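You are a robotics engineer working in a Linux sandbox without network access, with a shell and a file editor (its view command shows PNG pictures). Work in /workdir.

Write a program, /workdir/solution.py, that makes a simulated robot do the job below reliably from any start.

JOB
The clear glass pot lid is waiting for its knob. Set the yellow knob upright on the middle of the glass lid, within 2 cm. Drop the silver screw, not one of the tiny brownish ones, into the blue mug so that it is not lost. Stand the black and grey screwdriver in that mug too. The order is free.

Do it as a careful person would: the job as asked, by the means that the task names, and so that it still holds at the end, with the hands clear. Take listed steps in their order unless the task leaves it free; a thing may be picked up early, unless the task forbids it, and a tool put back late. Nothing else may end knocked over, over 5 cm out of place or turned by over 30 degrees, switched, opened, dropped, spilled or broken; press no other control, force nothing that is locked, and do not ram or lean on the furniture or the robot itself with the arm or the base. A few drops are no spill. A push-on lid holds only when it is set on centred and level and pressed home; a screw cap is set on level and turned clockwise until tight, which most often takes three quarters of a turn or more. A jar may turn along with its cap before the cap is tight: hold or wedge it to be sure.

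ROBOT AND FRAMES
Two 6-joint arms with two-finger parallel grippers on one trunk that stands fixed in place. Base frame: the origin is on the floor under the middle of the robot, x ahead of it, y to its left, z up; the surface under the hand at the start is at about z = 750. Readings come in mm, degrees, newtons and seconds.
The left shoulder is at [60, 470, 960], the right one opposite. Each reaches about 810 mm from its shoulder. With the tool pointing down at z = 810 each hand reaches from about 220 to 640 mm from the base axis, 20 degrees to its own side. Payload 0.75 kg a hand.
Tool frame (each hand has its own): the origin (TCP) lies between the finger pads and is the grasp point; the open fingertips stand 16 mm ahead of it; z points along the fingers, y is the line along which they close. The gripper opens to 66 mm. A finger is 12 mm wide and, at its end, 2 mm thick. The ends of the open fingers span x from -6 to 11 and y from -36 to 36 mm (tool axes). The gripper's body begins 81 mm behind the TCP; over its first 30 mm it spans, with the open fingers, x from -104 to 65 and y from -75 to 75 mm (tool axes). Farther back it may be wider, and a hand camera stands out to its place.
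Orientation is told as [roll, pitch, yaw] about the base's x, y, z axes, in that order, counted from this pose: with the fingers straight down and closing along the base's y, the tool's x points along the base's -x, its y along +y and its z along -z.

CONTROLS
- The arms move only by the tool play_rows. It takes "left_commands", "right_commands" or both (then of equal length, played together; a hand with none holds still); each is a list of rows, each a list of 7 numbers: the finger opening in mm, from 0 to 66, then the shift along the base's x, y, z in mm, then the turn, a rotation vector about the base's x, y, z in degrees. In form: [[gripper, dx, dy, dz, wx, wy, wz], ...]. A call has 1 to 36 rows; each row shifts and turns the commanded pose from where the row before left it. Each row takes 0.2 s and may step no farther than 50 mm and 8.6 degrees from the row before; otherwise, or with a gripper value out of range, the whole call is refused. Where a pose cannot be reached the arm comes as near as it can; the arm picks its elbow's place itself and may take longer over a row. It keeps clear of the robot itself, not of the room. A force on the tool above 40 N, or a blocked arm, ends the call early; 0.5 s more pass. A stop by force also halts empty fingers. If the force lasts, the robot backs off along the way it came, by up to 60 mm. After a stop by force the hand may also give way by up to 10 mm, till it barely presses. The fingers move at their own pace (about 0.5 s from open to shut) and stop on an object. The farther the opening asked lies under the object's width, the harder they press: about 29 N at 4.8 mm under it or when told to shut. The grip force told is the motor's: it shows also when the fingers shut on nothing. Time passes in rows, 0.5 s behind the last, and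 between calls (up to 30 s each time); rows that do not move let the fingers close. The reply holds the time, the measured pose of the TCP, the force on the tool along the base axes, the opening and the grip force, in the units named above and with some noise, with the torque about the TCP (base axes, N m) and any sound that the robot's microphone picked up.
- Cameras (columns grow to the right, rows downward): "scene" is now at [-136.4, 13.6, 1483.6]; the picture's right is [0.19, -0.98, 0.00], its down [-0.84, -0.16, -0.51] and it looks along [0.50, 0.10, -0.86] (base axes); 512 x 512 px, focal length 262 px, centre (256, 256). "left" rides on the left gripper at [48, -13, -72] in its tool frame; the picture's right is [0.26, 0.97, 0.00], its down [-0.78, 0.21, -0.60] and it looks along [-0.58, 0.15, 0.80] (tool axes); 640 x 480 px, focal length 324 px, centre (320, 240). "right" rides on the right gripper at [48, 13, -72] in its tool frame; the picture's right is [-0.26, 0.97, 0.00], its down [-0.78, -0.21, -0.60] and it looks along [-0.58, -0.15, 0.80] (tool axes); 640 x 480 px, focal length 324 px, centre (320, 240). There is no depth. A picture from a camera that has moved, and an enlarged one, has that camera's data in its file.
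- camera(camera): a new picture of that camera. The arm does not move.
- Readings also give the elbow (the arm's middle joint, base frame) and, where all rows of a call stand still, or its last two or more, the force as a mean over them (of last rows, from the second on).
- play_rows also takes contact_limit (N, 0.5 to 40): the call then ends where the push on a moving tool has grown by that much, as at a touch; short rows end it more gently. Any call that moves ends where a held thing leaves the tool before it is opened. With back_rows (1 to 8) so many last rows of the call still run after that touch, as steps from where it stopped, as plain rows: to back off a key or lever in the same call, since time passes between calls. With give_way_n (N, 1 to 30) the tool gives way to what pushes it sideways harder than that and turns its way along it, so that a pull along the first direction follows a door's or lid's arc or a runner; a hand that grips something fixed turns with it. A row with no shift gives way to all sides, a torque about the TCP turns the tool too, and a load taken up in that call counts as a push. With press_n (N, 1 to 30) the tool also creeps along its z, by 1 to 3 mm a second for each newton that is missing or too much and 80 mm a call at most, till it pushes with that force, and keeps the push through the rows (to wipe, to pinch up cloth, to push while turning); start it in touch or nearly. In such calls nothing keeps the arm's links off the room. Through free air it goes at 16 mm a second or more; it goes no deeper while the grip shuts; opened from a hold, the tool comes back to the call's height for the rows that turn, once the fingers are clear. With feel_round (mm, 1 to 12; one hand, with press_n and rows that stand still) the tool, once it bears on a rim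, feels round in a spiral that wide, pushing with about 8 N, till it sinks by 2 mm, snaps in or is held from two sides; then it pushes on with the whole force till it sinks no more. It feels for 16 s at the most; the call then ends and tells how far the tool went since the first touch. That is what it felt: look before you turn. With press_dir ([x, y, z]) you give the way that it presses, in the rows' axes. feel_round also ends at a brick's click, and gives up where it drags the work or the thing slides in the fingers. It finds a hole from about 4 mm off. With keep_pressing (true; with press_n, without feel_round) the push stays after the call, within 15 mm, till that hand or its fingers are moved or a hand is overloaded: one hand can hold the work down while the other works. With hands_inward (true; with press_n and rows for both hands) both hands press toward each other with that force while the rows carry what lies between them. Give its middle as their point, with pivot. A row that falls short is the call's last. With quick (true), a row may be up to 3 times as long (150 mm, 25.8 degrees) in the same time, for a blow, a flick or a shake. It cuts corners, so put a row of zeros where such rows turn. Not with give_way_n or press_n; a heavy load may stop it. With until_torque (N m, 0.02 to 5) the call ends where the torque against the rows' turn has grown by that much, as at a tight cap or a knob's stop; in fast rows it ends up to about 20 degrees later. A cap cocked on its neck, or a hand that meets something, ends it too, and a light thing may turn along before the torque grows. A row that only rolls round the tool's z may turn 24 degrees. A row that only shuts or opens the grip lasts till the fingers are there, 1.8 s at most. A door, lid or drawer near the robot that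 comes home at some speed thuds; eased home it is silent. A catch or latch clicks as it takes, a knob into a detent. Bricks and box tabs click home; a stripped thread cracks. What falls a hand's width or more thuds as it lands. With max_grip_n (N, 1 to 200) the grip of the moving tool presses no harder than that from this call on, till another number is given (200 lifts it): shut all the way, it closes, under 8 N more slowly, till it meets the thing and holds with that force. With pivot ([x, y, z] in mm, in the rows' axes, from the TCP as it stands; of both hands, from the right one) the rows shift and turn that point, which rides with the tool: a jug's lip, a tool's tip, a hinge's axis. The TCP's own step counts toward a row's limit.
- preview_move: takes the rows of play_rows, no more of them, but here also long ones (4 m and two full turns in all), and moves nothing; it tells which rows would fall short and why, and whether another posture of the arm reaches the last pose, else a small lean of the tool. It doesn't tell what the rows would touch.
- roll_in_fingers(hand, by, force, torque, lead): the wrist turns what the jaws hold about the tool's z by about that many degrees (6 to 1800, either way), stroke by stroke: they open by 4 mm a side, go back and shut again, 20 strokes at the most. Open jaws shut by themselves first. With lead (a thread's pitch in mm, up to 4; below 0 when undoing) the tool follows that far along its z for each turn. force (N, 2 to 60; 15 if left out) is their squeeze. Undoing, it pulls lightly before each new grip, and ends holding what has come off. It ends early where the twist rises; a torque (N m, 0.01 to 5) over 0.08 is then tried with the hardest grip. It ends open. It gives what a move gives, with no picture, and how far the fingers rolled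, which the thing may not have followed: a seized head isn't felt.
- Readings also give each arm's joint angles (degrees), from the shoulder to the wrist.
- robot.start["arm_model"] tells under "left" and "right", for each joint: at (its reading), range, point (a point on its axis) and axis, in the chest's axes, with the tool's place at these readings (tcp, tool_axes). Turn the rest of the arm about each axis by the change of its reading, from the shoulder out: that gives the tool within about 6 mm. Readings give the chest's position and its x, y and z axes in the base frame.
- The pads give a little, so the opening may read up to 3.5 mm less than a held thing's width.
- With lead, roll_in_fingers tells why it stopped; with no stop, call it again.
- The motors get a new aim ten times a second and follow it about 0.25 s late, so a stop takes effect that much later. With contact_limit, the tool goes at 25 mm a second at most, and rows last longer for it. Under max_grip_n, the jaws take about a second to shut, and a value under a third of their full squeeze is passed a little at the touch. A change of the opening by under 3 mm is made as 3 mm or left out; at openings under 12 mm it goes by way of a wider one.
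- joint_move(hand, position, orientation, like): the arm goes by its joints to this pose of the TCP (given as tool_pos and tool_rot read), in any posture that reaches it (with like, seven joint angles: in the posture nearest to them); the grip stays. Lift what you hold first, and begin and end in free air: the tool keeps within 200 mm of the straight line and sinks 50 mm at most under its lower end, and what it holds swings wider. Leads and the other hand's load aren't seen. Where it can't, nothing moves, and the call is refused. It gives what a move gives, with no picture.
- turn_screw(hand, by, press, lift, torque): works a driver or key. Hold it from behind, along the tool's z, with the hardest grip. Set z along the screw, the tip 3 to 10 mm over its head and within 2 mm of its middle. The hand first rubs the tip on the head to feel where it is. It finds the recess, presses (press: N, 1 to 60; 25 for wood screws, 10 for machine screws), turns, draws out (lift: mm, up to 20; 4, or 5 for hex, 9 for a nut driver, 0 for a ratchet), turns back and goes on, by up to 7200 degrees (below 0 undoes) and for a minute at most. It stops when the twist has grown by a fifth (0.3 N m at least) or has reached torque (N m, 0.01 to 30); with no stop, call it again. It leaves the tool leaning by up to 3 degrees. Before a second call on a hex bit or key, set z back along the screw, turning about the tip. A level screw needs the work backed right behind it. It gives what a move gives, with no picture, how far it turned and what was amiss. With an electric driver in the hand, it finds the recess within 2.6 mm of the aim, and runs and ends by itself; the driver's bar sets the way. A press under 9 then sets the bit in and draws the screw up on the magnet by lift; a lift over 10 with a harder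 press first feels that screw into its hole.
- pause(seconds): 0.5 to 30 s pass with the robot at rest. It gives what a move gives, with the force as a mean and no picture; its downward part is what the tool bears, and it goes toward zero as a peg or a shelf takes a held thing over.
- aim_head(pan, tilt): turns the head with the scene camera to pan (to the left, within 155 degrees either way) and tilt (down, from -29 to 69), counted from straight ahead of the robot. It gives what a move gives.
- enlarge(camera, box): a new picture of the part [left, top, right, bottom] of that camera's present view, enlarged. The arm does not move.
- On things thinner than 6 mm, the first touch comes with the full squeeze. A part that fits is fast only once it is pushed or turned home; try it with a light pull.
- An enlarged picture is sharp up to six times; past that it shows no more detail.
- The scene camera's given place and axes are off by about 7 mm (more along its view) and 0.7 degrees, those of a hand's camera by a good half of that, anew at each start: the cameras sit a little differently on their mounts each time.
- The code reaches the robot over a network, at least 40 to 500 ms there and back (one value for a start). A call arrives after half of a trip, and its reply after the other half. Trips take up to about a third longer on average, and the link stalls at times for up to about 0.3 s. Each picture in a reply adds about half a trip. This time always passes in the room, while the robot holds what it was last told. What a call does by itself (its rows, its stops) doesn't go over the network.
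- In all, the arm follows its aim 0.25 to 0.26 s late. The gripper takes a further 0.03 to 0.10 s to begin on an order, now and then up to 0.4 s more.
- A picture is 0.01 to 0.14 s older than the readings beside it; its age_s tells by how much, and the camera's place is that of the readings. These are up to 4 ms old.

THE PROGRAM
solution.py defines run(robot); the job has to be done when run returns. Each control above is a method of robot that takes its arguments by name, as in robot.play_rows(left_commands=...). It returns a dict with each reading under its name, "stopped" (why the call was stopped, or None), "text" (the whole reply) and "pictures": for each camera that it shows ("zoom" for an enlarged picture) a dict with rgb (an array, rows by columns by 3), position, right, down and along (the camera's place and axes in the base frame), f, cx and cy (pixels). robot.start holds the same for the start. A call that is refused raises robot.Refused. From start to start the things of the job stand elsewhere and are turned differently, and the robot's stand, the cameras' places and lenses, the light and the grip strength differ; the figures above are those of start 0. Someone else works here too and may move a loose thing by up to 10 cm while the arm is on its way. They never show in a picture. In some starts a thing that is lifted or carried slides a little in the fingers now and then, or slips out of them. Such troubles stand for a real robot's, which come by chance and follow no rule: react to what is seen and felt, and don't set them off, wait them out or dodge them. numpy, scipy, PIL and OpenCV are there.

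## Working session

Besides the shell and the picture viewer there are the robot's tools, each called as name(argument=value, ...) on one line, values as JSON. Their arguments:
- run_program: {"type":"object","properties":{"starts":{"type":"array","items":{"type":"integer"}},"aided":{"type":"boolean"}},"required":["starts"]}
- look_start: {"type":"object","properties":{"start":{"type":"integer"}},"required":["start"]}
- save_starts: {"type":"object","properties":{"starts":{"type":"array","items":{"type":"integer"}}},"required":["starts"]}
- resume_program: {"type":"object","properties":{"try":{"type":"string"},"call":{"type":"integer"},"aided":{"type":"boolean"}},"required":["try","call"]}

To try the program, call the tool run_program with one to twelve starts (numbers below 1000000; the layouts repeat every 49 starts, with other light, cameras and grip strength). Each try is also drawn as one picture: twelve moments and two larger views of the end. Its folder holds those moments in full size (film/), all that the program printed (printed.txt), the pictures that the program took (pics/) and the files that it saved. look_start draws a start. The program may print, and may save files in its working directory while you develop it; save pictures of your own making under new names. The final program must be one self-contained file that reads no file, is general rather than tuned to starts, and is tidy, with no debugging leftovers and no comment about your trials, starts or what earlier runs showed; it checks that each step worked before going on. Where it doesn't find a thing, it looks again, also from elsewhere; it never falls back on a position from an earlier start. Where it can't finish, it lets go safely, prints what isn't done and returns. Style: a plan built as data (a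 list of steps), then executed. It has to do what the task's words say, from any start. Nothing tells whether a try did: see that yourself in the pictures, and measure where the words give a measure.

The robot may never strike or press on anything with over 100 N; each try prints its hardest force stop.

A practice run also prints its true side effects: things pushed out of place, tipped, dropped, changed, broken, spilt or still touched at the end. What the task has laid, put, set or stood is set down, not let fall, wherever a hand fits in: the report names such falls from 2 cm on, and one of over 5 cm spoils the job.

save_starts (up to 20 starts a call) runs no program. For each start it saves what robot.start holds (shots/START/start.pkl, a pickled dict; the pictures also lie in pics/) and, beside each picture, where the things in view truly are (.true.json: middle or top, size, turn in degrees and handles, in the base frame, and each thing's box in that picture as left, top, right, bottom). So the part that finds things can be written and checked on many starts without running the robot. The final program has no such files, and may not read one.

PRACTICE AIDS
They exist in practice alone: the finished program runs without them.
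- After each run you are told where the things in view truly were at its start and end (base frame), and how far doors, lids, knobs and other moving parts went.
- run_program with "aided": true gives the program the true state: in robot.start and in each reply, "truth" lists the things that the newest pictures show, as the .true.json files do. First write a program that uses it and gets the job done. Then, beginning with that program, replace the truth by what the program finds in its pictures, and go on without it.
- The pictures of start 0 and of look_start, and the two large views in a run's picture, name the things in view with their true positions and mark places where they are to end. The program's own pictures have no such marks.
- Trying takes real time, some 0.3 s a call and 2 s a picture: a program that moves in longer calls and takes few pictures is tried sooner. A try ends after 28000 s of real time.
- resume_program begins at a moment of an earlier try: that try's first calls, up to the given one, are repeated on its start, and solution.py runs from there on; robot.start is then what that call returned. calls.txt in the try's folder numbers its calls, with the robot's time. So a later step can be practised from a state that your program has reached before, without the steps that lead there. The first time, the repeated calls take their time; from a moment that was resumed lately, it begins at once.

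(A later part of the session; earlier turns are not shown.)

run_program(starts=[28,13,17,6,27,29], aided=true)

```text
start 28: the program ran to its end; ended at 476 s after 335 calls; force stops 2, the hardest at 40 N; side effects: none; picture: runs/018_start28/film.png
truly, at the start (base frame, mm): lid knob middle [230.0, 403.0, 762.0], turned 60.0 degrees; glass lid middle [507.0, 231.0, 761.0], turned 138.0 degrees; silver screw middle [300.0, 126.0, 757.0], turned 22.0 degrees; mug middle [499.0, -185.0, 797.0], turned -81.0 degrees; cross-head screwdriver middle [300.0, -102.0, 762.0], turned 0.0 degrees; round base cover middle [591.0, -8.0, 848.0], turned -90.0 degrees; black screw middle [591.0, -8.0, 844.0], turned -90.0 degrees; electric pot middle [560.0, -9.0, 802.0], turned -90.0 degrees; lid latch middle [763.0, -159.0, 922.0], turned to -0.0 degrees (shut 0.0, open 60.0)
truly, at the end (base frame, mm): lid knob middle [231.0, 402.0, 762.0], turned 60.0 degrees; glass lid middle [507.0, 231.0, 761.0], turned 138.0 degrees; silver screw middle [300.0, 126.0, 757.0], turned 22.0 degrees; mug middle [499.0, -185.0, 797.0], turned -81.0 degrees; cross-head screwdriver middle [502.0, -160.0, 869.0], turned -49.0 degrees; power bank middle [466.0, 579.0, 762.0], turned -85.0 degrees; click pen middle [572.0, 480.0, 758.0], turned -104.0 degrees; microfibre cloth middle [546.0, -430.0, 772.0], its own corners [[576.0, -342.0, 753.0], [658.0, -510.0, 757.0], [516.0, -511.0, 759.0], [488.0, -350.0, 753.0]], 38% lying open
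truly, parts that move: lid latch turns from 0 (shut) to 60 (open) degrees: -0 at the start, -0 to -0 on the way, -0 at the end; power bank button slides from 0 (shut) to 1 (open) mm: -0 at the start, -0 to -0 on the way, -0 at the end; pen button slides from 0 (shut) to 5 (open) mm: -0 at the start, -0 to -0 on the way, -0 at the end; pot switch turns from -12 (shut) to 12 (open) degrees: -12 at the start, -12 to -12 on the way, -12 at the end; rice cooker lid turns from 0 (shut) to 93 (open) degrees: -0 at the start, -0 to -0 on the way, -0 at the end; cook lever slides from 0 (shut) to 12 (open) mm: -0 at the start, -0 to -0 on the way, -0 at the end
Setback: the left arm was stopped: stopped in row 3 (left hand): the force on the tool passed its limit at 40 N (the readings are from after the stop); the commanded pose is now the measured one.
Setback: the left arm was stopped: stopped in row 3 (left hand): the force on the tool passed its limit at 40 N (the readings are from after the stop); the commanded pose is now the measured one.
Setback: something is in the left arm's way.
Setback: something is in the left arm's way.
Setback: something is in the left arm's way.
Setback: something is in the left arm's way.
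Setback: something is in the left arm's way.
Setback: something is in the left arm's way.
Setback: something is in the left arm's way.
Setback: something is in the left arm's way.
Setback: something is in the left arm's way.
Setback: something is in the left arm's way.
Setback: something is in the left arm's way.
Setback: something is in the left arm's way.
Setback: something is in the left arm's way.
Setback: something is in the left arm's way.
Setback: something is in the left arm's way.
Setback: something is in the left arm's way.
Setback: something is in the left arm's way.
Setback: something is in the left arm's way.
Setback: something is in the left arm's way.
Setback: something is in the left arm's way.
Setback: something is in the left arm's way.
Setback: something is in the left arm's way.
Setback: something is in the left arm's way.
Setback: something is in the left arm's way.
Setback: something is in the left arm's way.
Setback: something is in the left arm's way.
Setback: something is in the left arm's way.
Setback: something is in the left arm's way.
NOT done: the knob stands on the middle of the lid
Done: the silver screw is in the mug
Done: the screwdriver stands in the mug
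END {'lid knob': ([231.0, 402.0, 762.0], 0), 'glass lid': ([507.0, 231.0, 761.0], 0), 'silver screw': ([300.0, 126.0, 757.0], 0), 'mug': ([499.0, -185.0, 797.0], 0), 'cross-head screwdriver': ([502.0, -160.0, 869.0], 180)}

start 13: the program ran to its end; ended at 273 s after 202 calls; force stops 0; side effects: none; picture: runs/018_start13/film.png
truly, at the start (base frame, mm): lid knob middle [216.0, 297.0, 762.0], turned -62.0 degrees; glass lid middle [508.0, 198.0, 761.0], turned -1.0 degrees; silver screw middle [260.0, 118.0, 757.0], turned -110.0 degrees; mug middle [445.0, -178.0, 797.0], turned 139.0 degrees; cross-head screwdriver middle [300.0, -102.0, 762.0], turned 0.0 degrees; round base cover middle [591.0, -8.0, 848.0], turned -90.0 degrees; electric pot middle [560.0, -9.0, 802.0], turned -90.0 degrees
truly, at the end (base frame, mm): lid knob middle [511.0, 199.0, 783.0], turned 150.0 degrees; glass lid middle [508.0, 198.0, 761.0], turned -1.0 degrees; mug middle [446.0, -178.0, 797.0], turned 139.0 degrees; cross-head screwdriver middle [476.0, -165.0, 863.0], turned -49.0 degrees; power bank middle [466.0, 579.0, 762.0], turned -85.0 degrees; microfibre cloth middle [546.0, -430.0, 772.0], its own corners [[576.0, -342.0, 753.0], [658.0, -510.0, 757.0], [516.0, -511.0, 759.0], [488.0, -350.0, 753.0]], 38% lying open; click pen middle [572.0, 480.0, 758.0], turned -104.0 degrees
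truly, parts that move: power bank button slides from 0 (shut) to 1 (open) mm: -0 at the start, -0 to -0 on the way, -0 at the end; pen button slides from 0 (shut) to 5 (open) mm: -0 at the start, -0 to -0 on the way, -0 at the end; lid latch turns from 0 (shut) to 60 (open) degrees: -0 at the start, -0 to -0 on the way, -0 at the end; rice cooker lid turns from 0 (shut) to 93 (open) degrees: -0 at the start, -0 to -0 on the way, -0 at the end; cook lever slides from 0 (shut) to 12 (open) mm: -0 at the start, -0 to -0 on the way, -0 at the end
Done: the knob stands on the middle of the lid
Done: the silver screw is in the mug
Done: the screwdriver stands in the mug
END {'lid knob': ([511.0, 199.0, 783.0], 0), 'glass lid': ([508.0, 198.0, 761.0], 0), 'silver screw': ([470.0, -188.0, 764.0], 0), 'mug': ([446.0, -178.0, 797.0], 0), 'cross-head screwdriver': ([476.0, -165.0, 863.0], 155)}

start 17: the program ran to its end; ended at 470 s after 311 calls; force stops 0; side effects: none; picture: runs/018_start17/film.png
truly, at the start (base frame, mm): lid knob middle [308.0, 375.0, 762.0], turned -10.0 degrees; glass lid middle [683.0, 260.0, 761.0], turned -91.0 degrees; silver screw middle [478.0, 106.0, 757.0], turned -96.0 degrees; mug middle [558.0, -168.0, 797.0], turned -75.0 degrees; cross-head screwdriver middle [400.0, -52.0, 762.0], turned 0.0 degrees; round base cover middle [691.0, 42.0, 848.0], turned -90.0 degrees; electric pot middle [660.0, 41.0, 802.0], turned -90.0 degrees
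truly, at the end (base frame, mm): lid knob middle [689.0, 255.0, 783.0], turned -45.0 degrees; glass lid middle [683.0, 260.0, 761.0], turned -91.0 degrees; silver screw middle [554.0, -155.0, 760.0], turned -68.0 degrees; mug middle [558.0, -168.0, 797.0], turned -75.0 degrees; cross-head screwdriver middle [560.0, -119.0, 870.0], turned -23.0 degrees; power bank middle [566.0, 629.0, 762.0], turned -85.0 degrees
truly, parts that move: power bank button slides from 0 (shut) to 1 (open) mm: -0 at the start, -0 to -0 on the way, -0 at the end; pot switch turns from -12 (shut) to 12 (open) degrees: -12 at the start, -12 to -12 on the way, -12 at the end; cook lever slides from 0 (shut) to 12 (open) mm: -0 at the start, -0 to -0 on the way, -0 at the end; lid latch turns from 0 (shut) to 60 (open) degrees: -0 at the start, -0 to -0 on the way, -0 at the end; rice cooker lid turns from 0 (shut) to 93 (open) degrees: -0 at the start, -0 to -0 on the way, -0 at the end
Setback: the left arm was stopped: stopped in row 20 (left hand): the held thing left the tool; the commanded pose is now the measured one.
Setback: the load slipped out of the fingers.
Done: the knob stands on the middle of the lid
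Done: the silver screw is in the mug
Done: the screwdriver stands in the mug
END {'lid knob': ([689.0, 255.0, 783.0], 0), 'glass lid': ([683.0, 260.0, 761.0], 0), 'silver screw': ([554.0, -155.0, 760.0], 80), 'mug': ([558.0, -168.0, 797.0], 0), 'cross-head screwdriver': ([560.0, -119.0, 870.0], 162)}

start 6: the program ran to its end; ended at 334 s after 239 calls; force stops 0; side effects: none; picture: runs/018_start6/film.png
truly, at the start (base frame, mm): lid knob middle [414.0, 359.0, 762.0], turned -146.0 degrees; glass lid middle [571.0, 204.0, 761.0], turned 4.0 degrees; mug middle [510.0, -158.0, 797.0], turned -90.0 degrees; cross-head screwdriver middle [400.0, -152.0, 762.0], turned 0.0 degrees; round base cover middle [691.0, -58.0, 848.0], turned -90.0 degrees; electric pot middle [660.0, -59.0, 802.0], turned -90.0 degrees; pot switch middle [720.0, 23.0, 826.0], turned to -12.0 degrees (shut -12.0, open 12.0)
truly, at the end (base frame, mm): lid knob middle [579.0, 200.0, 783.0], turned 147.0 degrees; glass lid middle [571.0, 204.0, 761.0], turned 4.0 degrees; silver screw middle [531.0, -125.0, 760.0], turned 112.0 degrees; mug middle [510.0, -158.0, 797.0], turned -90.0 degrees; cross-head screwdriver middle [512.0, -151.0, 869.0], turned -7.0 degrees; power bank middle [566.0, 529.0, 762.0], turned -85.0 degrees
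truly, parts that move: pot switch turns from -12 (shut) to 12 (open) degrees: -12 at the start, -12 to -12 on the way, -12 at the end; power bank button slides from 0 (shut) to 1 (open) mm: -0 at the start, -0 to -0 on the way, -0 at the end; pen button slides from 0 (shut) to 5 (open) mm: -0 at the start, -0 to -0 on the way, -0 at the end; lid latch turns from 0 (shut) to 60 (open) degrees: -0 at the start, -0 to -0 on the way, -0 at the end; cook lever slides from 0 (shut) to 12 (open) mm: -0 at the start, -0 to -0 on the way, -0 at the end
Setback: the screw is not where it was.
Done: the knob stands on the middle of the lid
Done: the silver screw is in the mug
Done: the screwdriver stands in the mug
END {'lid knob': ([579.0, 200.0, 783.0], 0), 'glass lid': ([571.0, 204.0, 761.0], 0), 'mug': ([510.0, -158.0, 797.0], 0), 'cross-head screwdriver': ([512.0, -151.0, 869.0], 180), 'silver screw': ([531.0, -125.0, 760.0], 79)}

start 27: the program ran to its end; ended at 318 s after 176 calls; force stops 0; side effects: none; picture: runs/018_start27/film.png
truly, at the start (base frame, mm): lid knob middle [345.0, 368.0, 762.0], turned -132.0 degrees; glass lid middle [370.0, 214.0, 761.0], turned 106.0 degrees; silver screw middle [388.0, -23.0, 757.0], turned -121.0 degrees; mug middle [460.0, -108.0, 797.0], turned -90.0 degrees; cross-head screwdriver middle [350.0, -102.0, 762.0], turned 0.0 degrees; round base cover middle [641.0, -8.0, 848.0], turned -90.0 degrees; black screw middle [641.0, -8.0, 844.0], turned -90.0 degrees; electric pot middle [610.0, -9.0, 802.0], turned -90.0 degrees; pot switch middle [670.0, 73.0, 826.0], turned to -12.0 degrees (shut -12.0, open 12.0)
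truly, at the end (base frame, mm): lid knob middle [374.0, 211.0, 783.0], turned 135.0 degrees; glass lid middle [370.0, 214.0, 761.0], turned 106.0 degrees; mug middle [460.0, -108.0, 797.0], turned -90.0 degrees; cross-head screwdriver middle [461.0, -95.0, 869.0], turned 3.0 degrees; power bank middle [516.0, 580.0, 762.0], turned -85.0 degrees; microfibre cloth middle [596.0, -430.0, 772.0], its own corners [[626.0, -342.0, 753.0], [708.0, -510.0, 757.0], [566.0, -510.0, 759.0], [538.0, -350.0, 753.0]], 38% lying open; click pen middle [622.0, 480.0, 758.0], turned -104.0 degrees
truly, parts that move: pot switch turns from -12 (shut) to 12 (open) degrees: -12 at the start, -12 to -12 on the way, -12 at the end; power bank button slides from 0 (shut) to 1 (open) mm: -0 at the start, -0 to -0 on the way, -0 at the end; pen button slides from 0 (shut) to 5 (open) mm: -0 at the start, -0 to -0 on the way, -0 at the end; cook lever slides from 0 (shut) to 12 (open) mm: -0 at the start, -0 to -0 on the way, -0 at the end
Done: the knob stands on the middle of the lid
Done: the silver screw is in the mug
Done: the screwdriver stands in the mug
END {'lid knob': ([374.0, 211.0, 783.0], 0), 'glass lid': ([370.0, 214.0, 761.0], 0), 'silver screw': ([438.0, -100.0, 760.0], 79), 'mug': ([460.0, -108.0, 797.0], 0), 'cross-head screwdriver': ([461.0, -95.0, 869.0], 180)}

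start 29: the program ran to its end; ended at 411 s after 292 calls; force stops 0; side effects: none; picture: runs/018_start29/film.png
truly, at the start (base frame, mm): lid knob middle [474.0, 378.0, 762.0], turned -55.0 degrees; glass lid middle [622.0, 163.0, 761.0], turned 23.0 degrees; silver screw middle [497.0, 74.0, 757.0], turned 60.0 degrees; mug middle [571.0, -238.0, 797.0], turned -85.0 degrees; cross-head screwdriver middle [400.0, -152.0, 762.0], turned 0.0 degrees
truly, at the end (base frame, mm): lid knob middle [624.0, 159.0, 783.0], turned -176.0 degrees; glass lid middle [622.0, 163.0, 761.0], turned 23.0 degrees; silver screw middle [594.0, -214.0, 760.0], turned -47.0 degrees; mug middle [571.0, -238.0, 797.0], turned -85.0 degrees; cross-head screwdriver middle [566.0, -228.0, 869.0], turned -58.0 degrees; power bank middle [566.0, 529.0, 762.0], turned -85.0 degrees
truly, parts that move: power bank button slides from 0 (shut) to 1 (open) mm: -0 at the start, -0 to -0 on the way, -0 at the end; pen button slides from 0 (shut) to 5 (open) mm: -0 at the start, -0 to -0 on the way, -0 at the end; pot switch turns from -12 (shut) to 12 (open) degrees: -12 at the start, -12 to -12 on the way, -12 at the end; rice cooker lid turns from 0 (shut) to 93 (open) degrees: -0 at the start, -0 to -0 on the way, -0 at the end; cook lever slides from 0 (shut) to 12 (open) mm: -0 at the start, -0 to -0 on the way, -0 at the end; lid latch turns from 0 (shut) to 60 (open) degrees: -0 at the start, -0 to -0 on the way, -0 at the end
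Setback: the knob is not where it was.
Setback: the lid is not where it was.
Done: the knob stands on the middle of the lid
Done: the silver screw is in the mug
Done: the screwdriver stands in the mug
END {'lid knob': ([624.0, 159.0, 783.0], 0), 'glass lid': ([622.0, 163.0, 761.0], 0), 'silver screw': ([594.0, -214.0, 760.0], 79), 'mug': ([571.0, -238.0, 797.0], 0), 'cross-head screwdriver': ([566.0, -228.0, 869.0], 180)}
```

```bash
cd /workdir && sed -n 1,48p runs/018_start28/trace.txt | cut -c1-420; grep -n -E "speck|find_screw |Done" runs/018_start28/trace.txt | tail -12
```

```text
   [13] mount left [-0.8  0.7  1.5]
   [21] mount right [ 2.4  3.4 -4.4]
   [28] find_lid [509. 225. 752.] ax [0. 0. 1.] s0.99 v1.00
   [28] find_knob [230. 396. 753.] ax [-0.5 -0.9  0. ] s0.46 v0.70
   choose left 0.0 [-30   0   0]
   choose left 5.5 [-120.7   10.   -10. ]
   [30] find_knob [224. 398. 753.] ax [-0.5 -0.8  0. ] s0.74 v1.00
   choose left 7.1 [-138.1   15.   -10. ]
   [32] find_knob [225. 399. 753.] ax [-0.5 -0.9  0. ] s0.67 v1.00
   [34] find_knob [227. 400. 753.] ax [-0.5 -0.9  0. ] s0.62 v1.00
      [42] stopped stopped in row 3 (left hand): the force on the tool passed its limit at 40 N (th {'left_tool_pos': [232.0, 397.9, 777.2], 'left_force': [0.2, 2.0, 7.4], 'left_joint angles': [14.9, 11.6, 0.0, 144.6, 11.4, 40.5, -132.1], 'right_tool_pos': [250.2, -470.4, 1000.3], 'right_force': [0.0, 0.5, 1.4], 'right_joint angles': [-0.4, -31.5, 0.0, 130.5, 0.2, 81.0, -0.3]}
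Setback: the left arm was stopped: stopped in row 3 (left hand): the force on the tool passed its limit at 40 N (the readings are from after the stop); the commanded pose is now the measured one.
   [51] find_lid [509. 225. 752.] ax [0. 0. 1.] s0.99 v1.00
   [51] find_knob None
   [51] find_lid [509. 225. 752.] ax [0. 0. 1.] s0.99 v1.00
   [51] find_knob [230. 396. 753.] ax [-0.5 -0.9  0. ] s0.46 v0.69
   choose left 0.0 [-30   0   0]
   choose left 8.9 [-106.   15.  -10.]
   [53] find_knob [226. 396. 753.] ax [-0.5 -0.9  0. ] s0.70 v1.00
   choose left 10.8 [-136.1   15.   -10. ]
   [55] find_knob [225. 398. 753.] ax [-0.5 -0.9  0. ] s0.67 v1.00
   [57] find_knob [227. 400. 753.] ax [-0.5 -0.9  0. ] s0.63 v1.00
      [65] stopped stopped in row 3 (left hand): the force on the tool passed its limit at 40 N (th {'left_tool_pos': [229.9, 398.4, 777.6], 'left_force': [-0.5, 2.7, 7.2], 'left_joint angles': [14.5, 11.2, 0.0, 145.2, 12.0, 40.3, -130.7], 'right_tool_pos': [250.0, -470.5, 1000.0], 'right_force': [0.0, 0.2, -0.1], 'right_joint angles': [-0.4, -31.5, 0.0, 130.6, 0.2, 81.0, -0.3]}
Setback: the left arm was stopped: stopped in row 3 (left hand): the force on the tool passed its limit at 40 N (the readings are from after the stop); the commanded pose is now the measured one.
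   [74] find_lid [509. 225. 752.] ax [0. 0. 1.] s0.99 v1.00
   [74] find_knob None
   [74] find_lid [509. 225. 752.] ax [0. 0. 1.] s0.99 v1.00
   [74] find_knob [230. 395. 753.] ax [-0.5 -0.9  0. ] s0.47 v0.69
   choose left 0.0 [-30   0   0]
   choose left 8.9 [-105.7   15.   -10. ]
   [76] find_knob [227. 396. 753.] ax [-0.5 -0.8  0. ] s0.69 v1.00
   choose left 11.2 [-167.3    5.     0. ]
   [78] find_knob [226. 401. 753.] ax [-0.6 -0.8  0. ] s0.74 v1.00
   [80] find_knob [227. 401. 753.] ax [-0.5 -0.9  0. ] s0.73 v1.00
      [87] MISS left [ -1.   -1.6 -16.7] at [226.4 402.2 796.9] lead [ 1.4  2.   1.5  0.4 -1.1  1.4] [ 1.   0.   0.6  0.  -1.3  0.8]
      [89] MISS left [ 20.8  -9.3 -32. ] at [204.6 409.9 812.2] lead [ 1.4  2.   1.5  0.4 -1.1  1.4] [ 1.   0.   0.6  0.  -1.3  0.8]
Setback: something is in the left arm's way.
      [90] MISS left [  3.4  -1.2 -14.8] at [ 201.2  411.1 1014.8] lead [ 1.4  1.8  1.5  0.3 -1.1  1.3] [ 1.  -0.2  0.9 -0.  -1.3  0.8]
      [91] MISS left [  3.5  -1.4 -12.9] at [ 246.4  471.4 1012.9] lead [ 1.4  2.1  1.5  0.2 -1.1  1.4] [ 1.  -0.1  0.9 -0.3 -1.3  0.9]
   [97] find_lid [509. 225. 752.] ax [0. 0. 1.] s0.99 v1.00
   [97] find_knob None
   [97] find_lid [509. 225. 752.] ax [0. 0. 1.] s0.99 v1.00
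   [97] find_knob [230. 395. 753.] ax [-0.5 -0.9  0. ] s0.48 v0.69
   choose left 0.0 [-30   0   0]
   choose left 8.8 [-106.3   15.   -10. ]
      [98] MISS left [  8.   -1.3 -12.5] at [266.2 452.8 922.5] lead [ 1.4  2.3  1.5 -0.  -1.1  1.4] [ 1.   0.1  0.9 -0.4 -1.3  0.9]
   [99] find_knob [227. 394. 753.] ax [-0.5 -0.8  0. ] s0.72 v1.00
   choose left 12.3 [-106.9   15.   -10. ]
105:   [153] find_screw [ 766.4 -362.   757. ] ax [0. 0. 1.] s70.03 v1.00
111:   [153] find_screw [307.2 119.5 757. ] ax [0. 0. 1.] s53.08 v1.00
136:   [180] find_screw [307.2 119.5 757. ] ax [0. 0. 1.] s53.28 v1.00
140:   [180] find_screw [307.2 119.5 757. ] ax [0. 0. 1.] s53.28 v1.00
149:   [192] find_screw None
152:   [194] speck 0.124
270:Done: the silver screw is in the mug
271:Done: the screwdriver stands in the mug
```

```bash
cd /workdir && ls && wc -l src/* && cat src/a_base.py src/b_arm.py
```

```text
__pycache__
dev
mk.sh
pics
runs
shots
solution.py
src
start0
view
   64 src/a_base.py
  235 src/b_arm.py
  138 src/c_pics.py
  151 src/d_find.py
  111 src/e_room.py
  203 src/f_job.py
  322 src/g_steps.py
   44 src/h_plan.py
 1268 total
"""Put the knob on the glass lid, and the silver screw and the screwdriver into the mug.

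The head camera surveys the bench, the hand cameras guide the last centimetres, and heights are
found by touch. Lengths are in mm and angles in degrees, in the base frame unless said otherwise.
"""
from contextlib import contextmanager
from dataclasses import dataclass, replace
from functools import partial
from itertools import product

import cv2
import numpy as np
from scipy import ndimage
from scipy.spatial.transform import Rotation

TABLE = 750.0
UP = np.array([0.0, 0.0, 1.0])
FINGERS_DOWN = np.diag([-1.0, 1.0, -1.0])
TIP = 16.0                              # fingertips ahead of the TCP
PINCH = np.array([3.0, 0.0, TIP])       # middle of the fingertips, in tool axes
WIDE = 66.0
TRAVEL = TABLE + 160                    # TCP height that clears everything within reach
BENCH, BENCH_HALF = np.array([470.0, 60.0, TABLE]), np.array([300.0, 520.0])
DECK_FRONT, DECK_TOP = 176.0, 835.0     # the robot's own deck overhangs the bench


class Trouble(Exception):
    """A step did not work; the plan decides whether to try it again."""


# ---------------------------------------------------------------- geometry

def turn(vector):
    return Rotation.from_rotvec(vector, degrees=True).as_matrix()


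def turn_vector(matrix):
    return Rotation.from_matrix(matrix).as_rotvec(degrees=True)


def heading(angle):
    return np.array([np.cos(np.radians(angle)), np.sin(np.radians(angle)), 0.0])


def bearing(vector):
    return np.degrees(np.arctan2(vector[1], vector[0]))


def at_height(point, z):
    return np.array([point[0], point[1], z], float)


def flat_distance(a, b):
    return float(np.hypot(a[0] - b[0], a[1] - b[1]))


def wrapped(angle):
    return (angle + 180) % 360 - 180


def tool_frame(yaw, pitch=0.0, roll=0.0):
    """Fingers down, then leant forward by pitch and to the left by roll, then turned by yaw."""
    return Rotation.from_euler("ZXY", [yaw, roll, -pitch], degrees=True).as_matrix() @ FINGERS_DOWN


# ---------------------------------------------------------------- arms

def eased(count):
    return (1 - np.cos(np.linspace(0, np.pi, count + 1)[1:])) / 2


class Chain:
    """Kinematics of one arm, from the model that the robot gives at the start."""

    MOVING = [0, 1, 3, 4, 5, 6]
    MIN_ELBOW = 30.0

    def __init__(self, start, name):
        model = start["arm_model"][name]
        chest = np.array(start["chest position"])
        self.zero = np.array(model["at"])[self.MOVING]
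        self.points = np.array(model["point"])[self.MOVING] + chest
        self.axes = np.array(model["axis"])[self.MOVING]
        self.axes /= np.linalg.norm(self.axes, axis=1, keepdims=True)
        self.low, self.high = np.array(model["range"])[self.MOVING].T + [[4.0], [-4.0]]
        self.low[2] = self.MIN_ELBOW
        self.tcp = np.array(model["tcp"]) + chest
        self.frame = Rotation.from_matrix(np.array(model["tool_axes"]).T).as_matrix()
        self.shoulder = self.points[1]

    def links(self, joints):
        """The tool's pose, and each joint's axis and a point on it."""
        rot, shift, axes, points = np.eye(3), np.zeros(3), [], []
        for axis, point, step in zip(self.axes, self.points, turn(self.axes * (joints - self.zero)[:, None])):
            axes.append(rot @ axis)
            points.append(rot @ point + shift)
            shift = shift + rot @ (point - step @ point)
            rot = rot @ step
        return rot @ self.tcp + shift, rot @ self.frame, np.array(axes), np.array(points)

    def pose(self, joints):
        return self.links(joints)[:2]

    def solve(self, pos, rot, seed):
        """The joint angles near the seed that give this pose, or None."""
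        joints = np.array(seed, float)
        for _ in range(40):
            p, r, axes, points = self.links(joints)
            error = np.r_[pos - p, 3 * turn_vector(rot @ r.T)]
            if np.abs(error).max() < 0.03:
                return joints
            jac = np.vstack([np.radians(np.cross(axes, p - points)).T, 3 * axes.T])
            step = np.linalg.solve(jac.T @ jac + 1e-3 * np.eye(6), jac.T @ error)
            joints += step * min(1.0, 25 / np.abs(step).max())
        return None

    def posture(self, pos, rot):
        """Elbow-up joint angles within the limits for this pose, or None."""
        wrist = pos - rot[:, 2] * np.linalg.norm(self.tcp - self.points[4])
        if np.linalg.norm(wrist - self.shoulder) > 600:
            return None
        azimuth = bearing(wrist - self.shoulder)
        seed = np.array([azimuth * self.axes[0, 2], 15, 90, 0, 70, 0])
        twist = turn_vector(self.pose(seed)[1].T @ rot)[2]
        seed[5] = twist * np.sign(self.axes[5] @ self.frame[:, 2])
        joints = self.solve(pos, rot, seed)
        if joints is None:
            return None
        joints = wrapped(joints)
        return joints if self.allows(joints) else None

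    def line(self, joints, pos, rot, pace):
        """The joint track of a straight move that starts and ends softly, or None."""
        start, start_rot = self.pose(joints)
        shift, spin = pos - start, turn_vector(rot @ start_rot.T)
        track = []
        for part in eased(int(1.5 * max(np.linalg.norm(shift) / pace, np.linalg.norm(spin) / 7)) + 1):
            joints = self.solve(start + part * shift, turn(part * spin) @ start_rot, joints)
            if joints is None:
                return None
            track.append(joints)
        return track

    def allows(self, joints):
        return bool(np.all(joints > self.low) and np.all(joints < self.high))


class Arm:
    """One arm. Its joints are soft, so every command leads each joint by its friction and sag."""

    FRICTION = np.array([0.16, 1.1, 0.3, 0.12, 0.12, 0.25])
    BLOCKED = 18.0

    def __init__(self, robot, name):
        self.robot, self.name = robot, name
        self.chain = Chain(robot.start, name)
        self.lead = {1: self.FRICTION.copy(), -1: -self.FRICTION}
        self.home = at_height(self.chain.shoulder, TABLE + 250) + [190, 0, 0]
        self.aim = None
        self.grip = WIDE
        self.read(robot.start)

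    def read(self, reply):
        self.pos = np.array(reply[self.name + "_tool_pos"])
        angles = reply[self.name + "_tool_rot"]
        self.rot = Rotation.from_euler("xyz", angles, degrees=True).as_matrix() @ FINGERS_DOWN
        self.force = np.array(reply[self.name + "_force"])
        self.width = reply[self.name + "_width"]
        read = np.array(reply[self.name + "_joint angles"])[Chain.MOVING]
        fine = self.chain.solve(self.pos, self.rot, read)
        self.joints = fine if fine is not None and np.abs(fine - read).max() < 0.5 else read

    def command_for(self, joints, way):
        """The pose to command so that joints moving this way (-1 to 1 each) stop at these angles."""
        reach = flat_distance(self.chain.pose(joints)[0], self.chain.shoulder)
        sag = np.array([0, -0.0026 * reach, -0.4, 0, 0, 0])
        lead = (self.lead[1] * (1 + way) + self.lead[-1] * (1 - way)) / 2
        return self.chain.pose(joints + sag + lead)

    def anchor(self):
        """Make the commanded pose known; it is unknown at the start and after a stop."""
        pos, rot = self.command_for(self.joints, np.zeros(6))
        angles = Rotation.from_matrix(rot @ FINGERS_DOWN).as_euler("xyz", degrees=True)
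        self.read(self.robot.joint_move(hand=self.name, position=pos.tolist(), orientation=angles.tolist(),
                                        like=np.insert(self.joints, 2, 0).tolist()))
        self.aim = pos, rot

    def play(self, poses, **options):
        """Command these poses in turn."""
        rows, (pos, rot) = [], self.aim
        for next_pos, next_rot in poses:
            shift, spin = next_pos - pos, turn_vector(next_rot @ rot.T)
            parts = int(max(np.linalg.norm(shift) / 49, np.linalg.norm(spin) / 8.4)) + 1
            rows += [np.r_[self.grip, shift / parts, spin / parts].tolist()] * parts
            pos, rot = next_pos, next_rot
        self.aim = None
        for first in range(0, len(rows), 36):
            reply = self.robot.play_rows(**{self.name + "_commands": rows[first:first + 36]}, **options)
            self.read(reply)
            if reply["stopped"]:
                raise Trouble(f"the {self.name} arm was stopped: {reply['stopped']}")
        self.aim = pos, rot

    def follow(self, track, free=True):
        """Move along a track of joint angles, and ease off at its end so that nothing creeps.

        A move through free air must arrive, and what it misses by refines the leads."""
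        if self.aim is None:
            self.anchor()
        poses, way, before = [], np.zeros(6), self.joints
        for joints in track:
            moved = np.abs(joints - before) > 0.04
            way = np.where(moved, np.sign(joints - before), way)
            before = np.where(moved, joints, before)
            poses.append(self.command_for(joints, way))
        self.play(poses + [poses[-1], self.command_for(track[-1], np.zeros(6))])
        if not free:
            return
        if np.linalg.norm(self.chain.pose(track[-1])[0] - self.pos) > self.BLOCKED:
            self.follow([self.joints], free=False)
            raise Trouble(f"something is in the {self.name} arm's way")
        miss = np.clip(track[-1] - self.joints, -0.6, 0.6) * (way != 0)
        for sign, lead in self.lead.items():
            lead += miss * np.where(way == sign, 0.45, 0.3)
            np.clip(lead, sign * self.FRICTION - 1.2, sign * self.FRICTION + 1.2, out=lead)

    def line(self, pos, rot, pace):
        track = self.chain.line(self.joints, pos, rot, pace)
        if track is None:
            raise Trouble(f"the {self.name} arm cannot follow a line to {pos.round()}")
        return track

    def travel(self, pos, rot):
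        goal = self.chain.posture(pos, rot)
        if goal is None:
            raise Trouble(f"the {self.name} arm cannot reach {pos.round()}")
        self.take_posture(goal)

    def take_posture(self, goal):
        """A long, straight move in which the wrist turns the way that its limits allow."""
        shift, change = self.chain.pose(goal)[0] - self.pos, goal - self.joints
        count = int(1.5 * max(np.linalg.norm(shift) / 40, np.abs(change).max() / 7)) + 1
        track = []
        for part in eased(count):
            joints = self.joints + part * change
            straight = self.chain.solve(self.pos + part * shift, self.chain.pose(joints)[1], joints)
            track.append(straight if straight is not None and np.abs(straight - joints).max() < 25 else joints)
        self.follow(track)

    def go(self, pos, rot=None, pace=30.0, within=None):
        """Move straight to a pose; with `within`, correct until the TCP is that near to it."""
        rot = self.rot if rot is None else rot
        for _ in range(6):
            self.follow(self.line(pos, rot, pace))
            if within is None or np.linalg.norm(self.pos - pos) < within:
                break

        if self.aim is None:
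            self.anchor()
        self.grip = float(opening)
        self.play([self.aim] * 3)

    def pinch(self):
        """Shut the fingers while they bear lightly on what is under them."""
        joints = self.line(self.pos - 2 * UP, self.rot, 30)[-1]
        self.play([self.command_for(joints, np.sign(joints - self.joints))] * 2)
        self.set_grip(0)
        self.follow([self.joints], free=False)

    def rise(self, z):
        """Lift the TCP to a height, drawing it toward the shoulder if it would run out of reach."""
        if self.pos[2] > z - 5:
            return
        inward = heading(bearing(self.chain.shoulder - self.pos))
        for pull in range(0, 100, 10):
            goal = at_height(self.pos, z) + pull * inward
            joints = self.chain.solve(goal, self.rot, self.joints)
            if joints is not None and joints[2] > Chain.MIN_ELBOW - 6:
                break
        self.go(goal)

    def park(self):
        """Go to the side, out of the head camera's way."""
        if flat_distance(self.pos, self.home) > 25:
            self.rise(TABLE + 250)
            self.travel(self.home, tool_frame(0))

    def touch_down(self, lowest):
        """Sink in small steps until something holds the hand up, then take the load off it."""
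        goal, rot, heights = self.pos.copy(), self.rot, [np.inf, self.pos[2]]
        while goal[2] > lowest:
            goal = goal - 2 * UP
            self.follow(self.line(goal, rot, 30), free=False)
            heights.append(self.pos[2])
            if self.pos[2] - goal[2] > 5 and heights[-3] - heights[-1] < 1.4:
                self.follow([self.joints], free=False)
                return True
        return False
```

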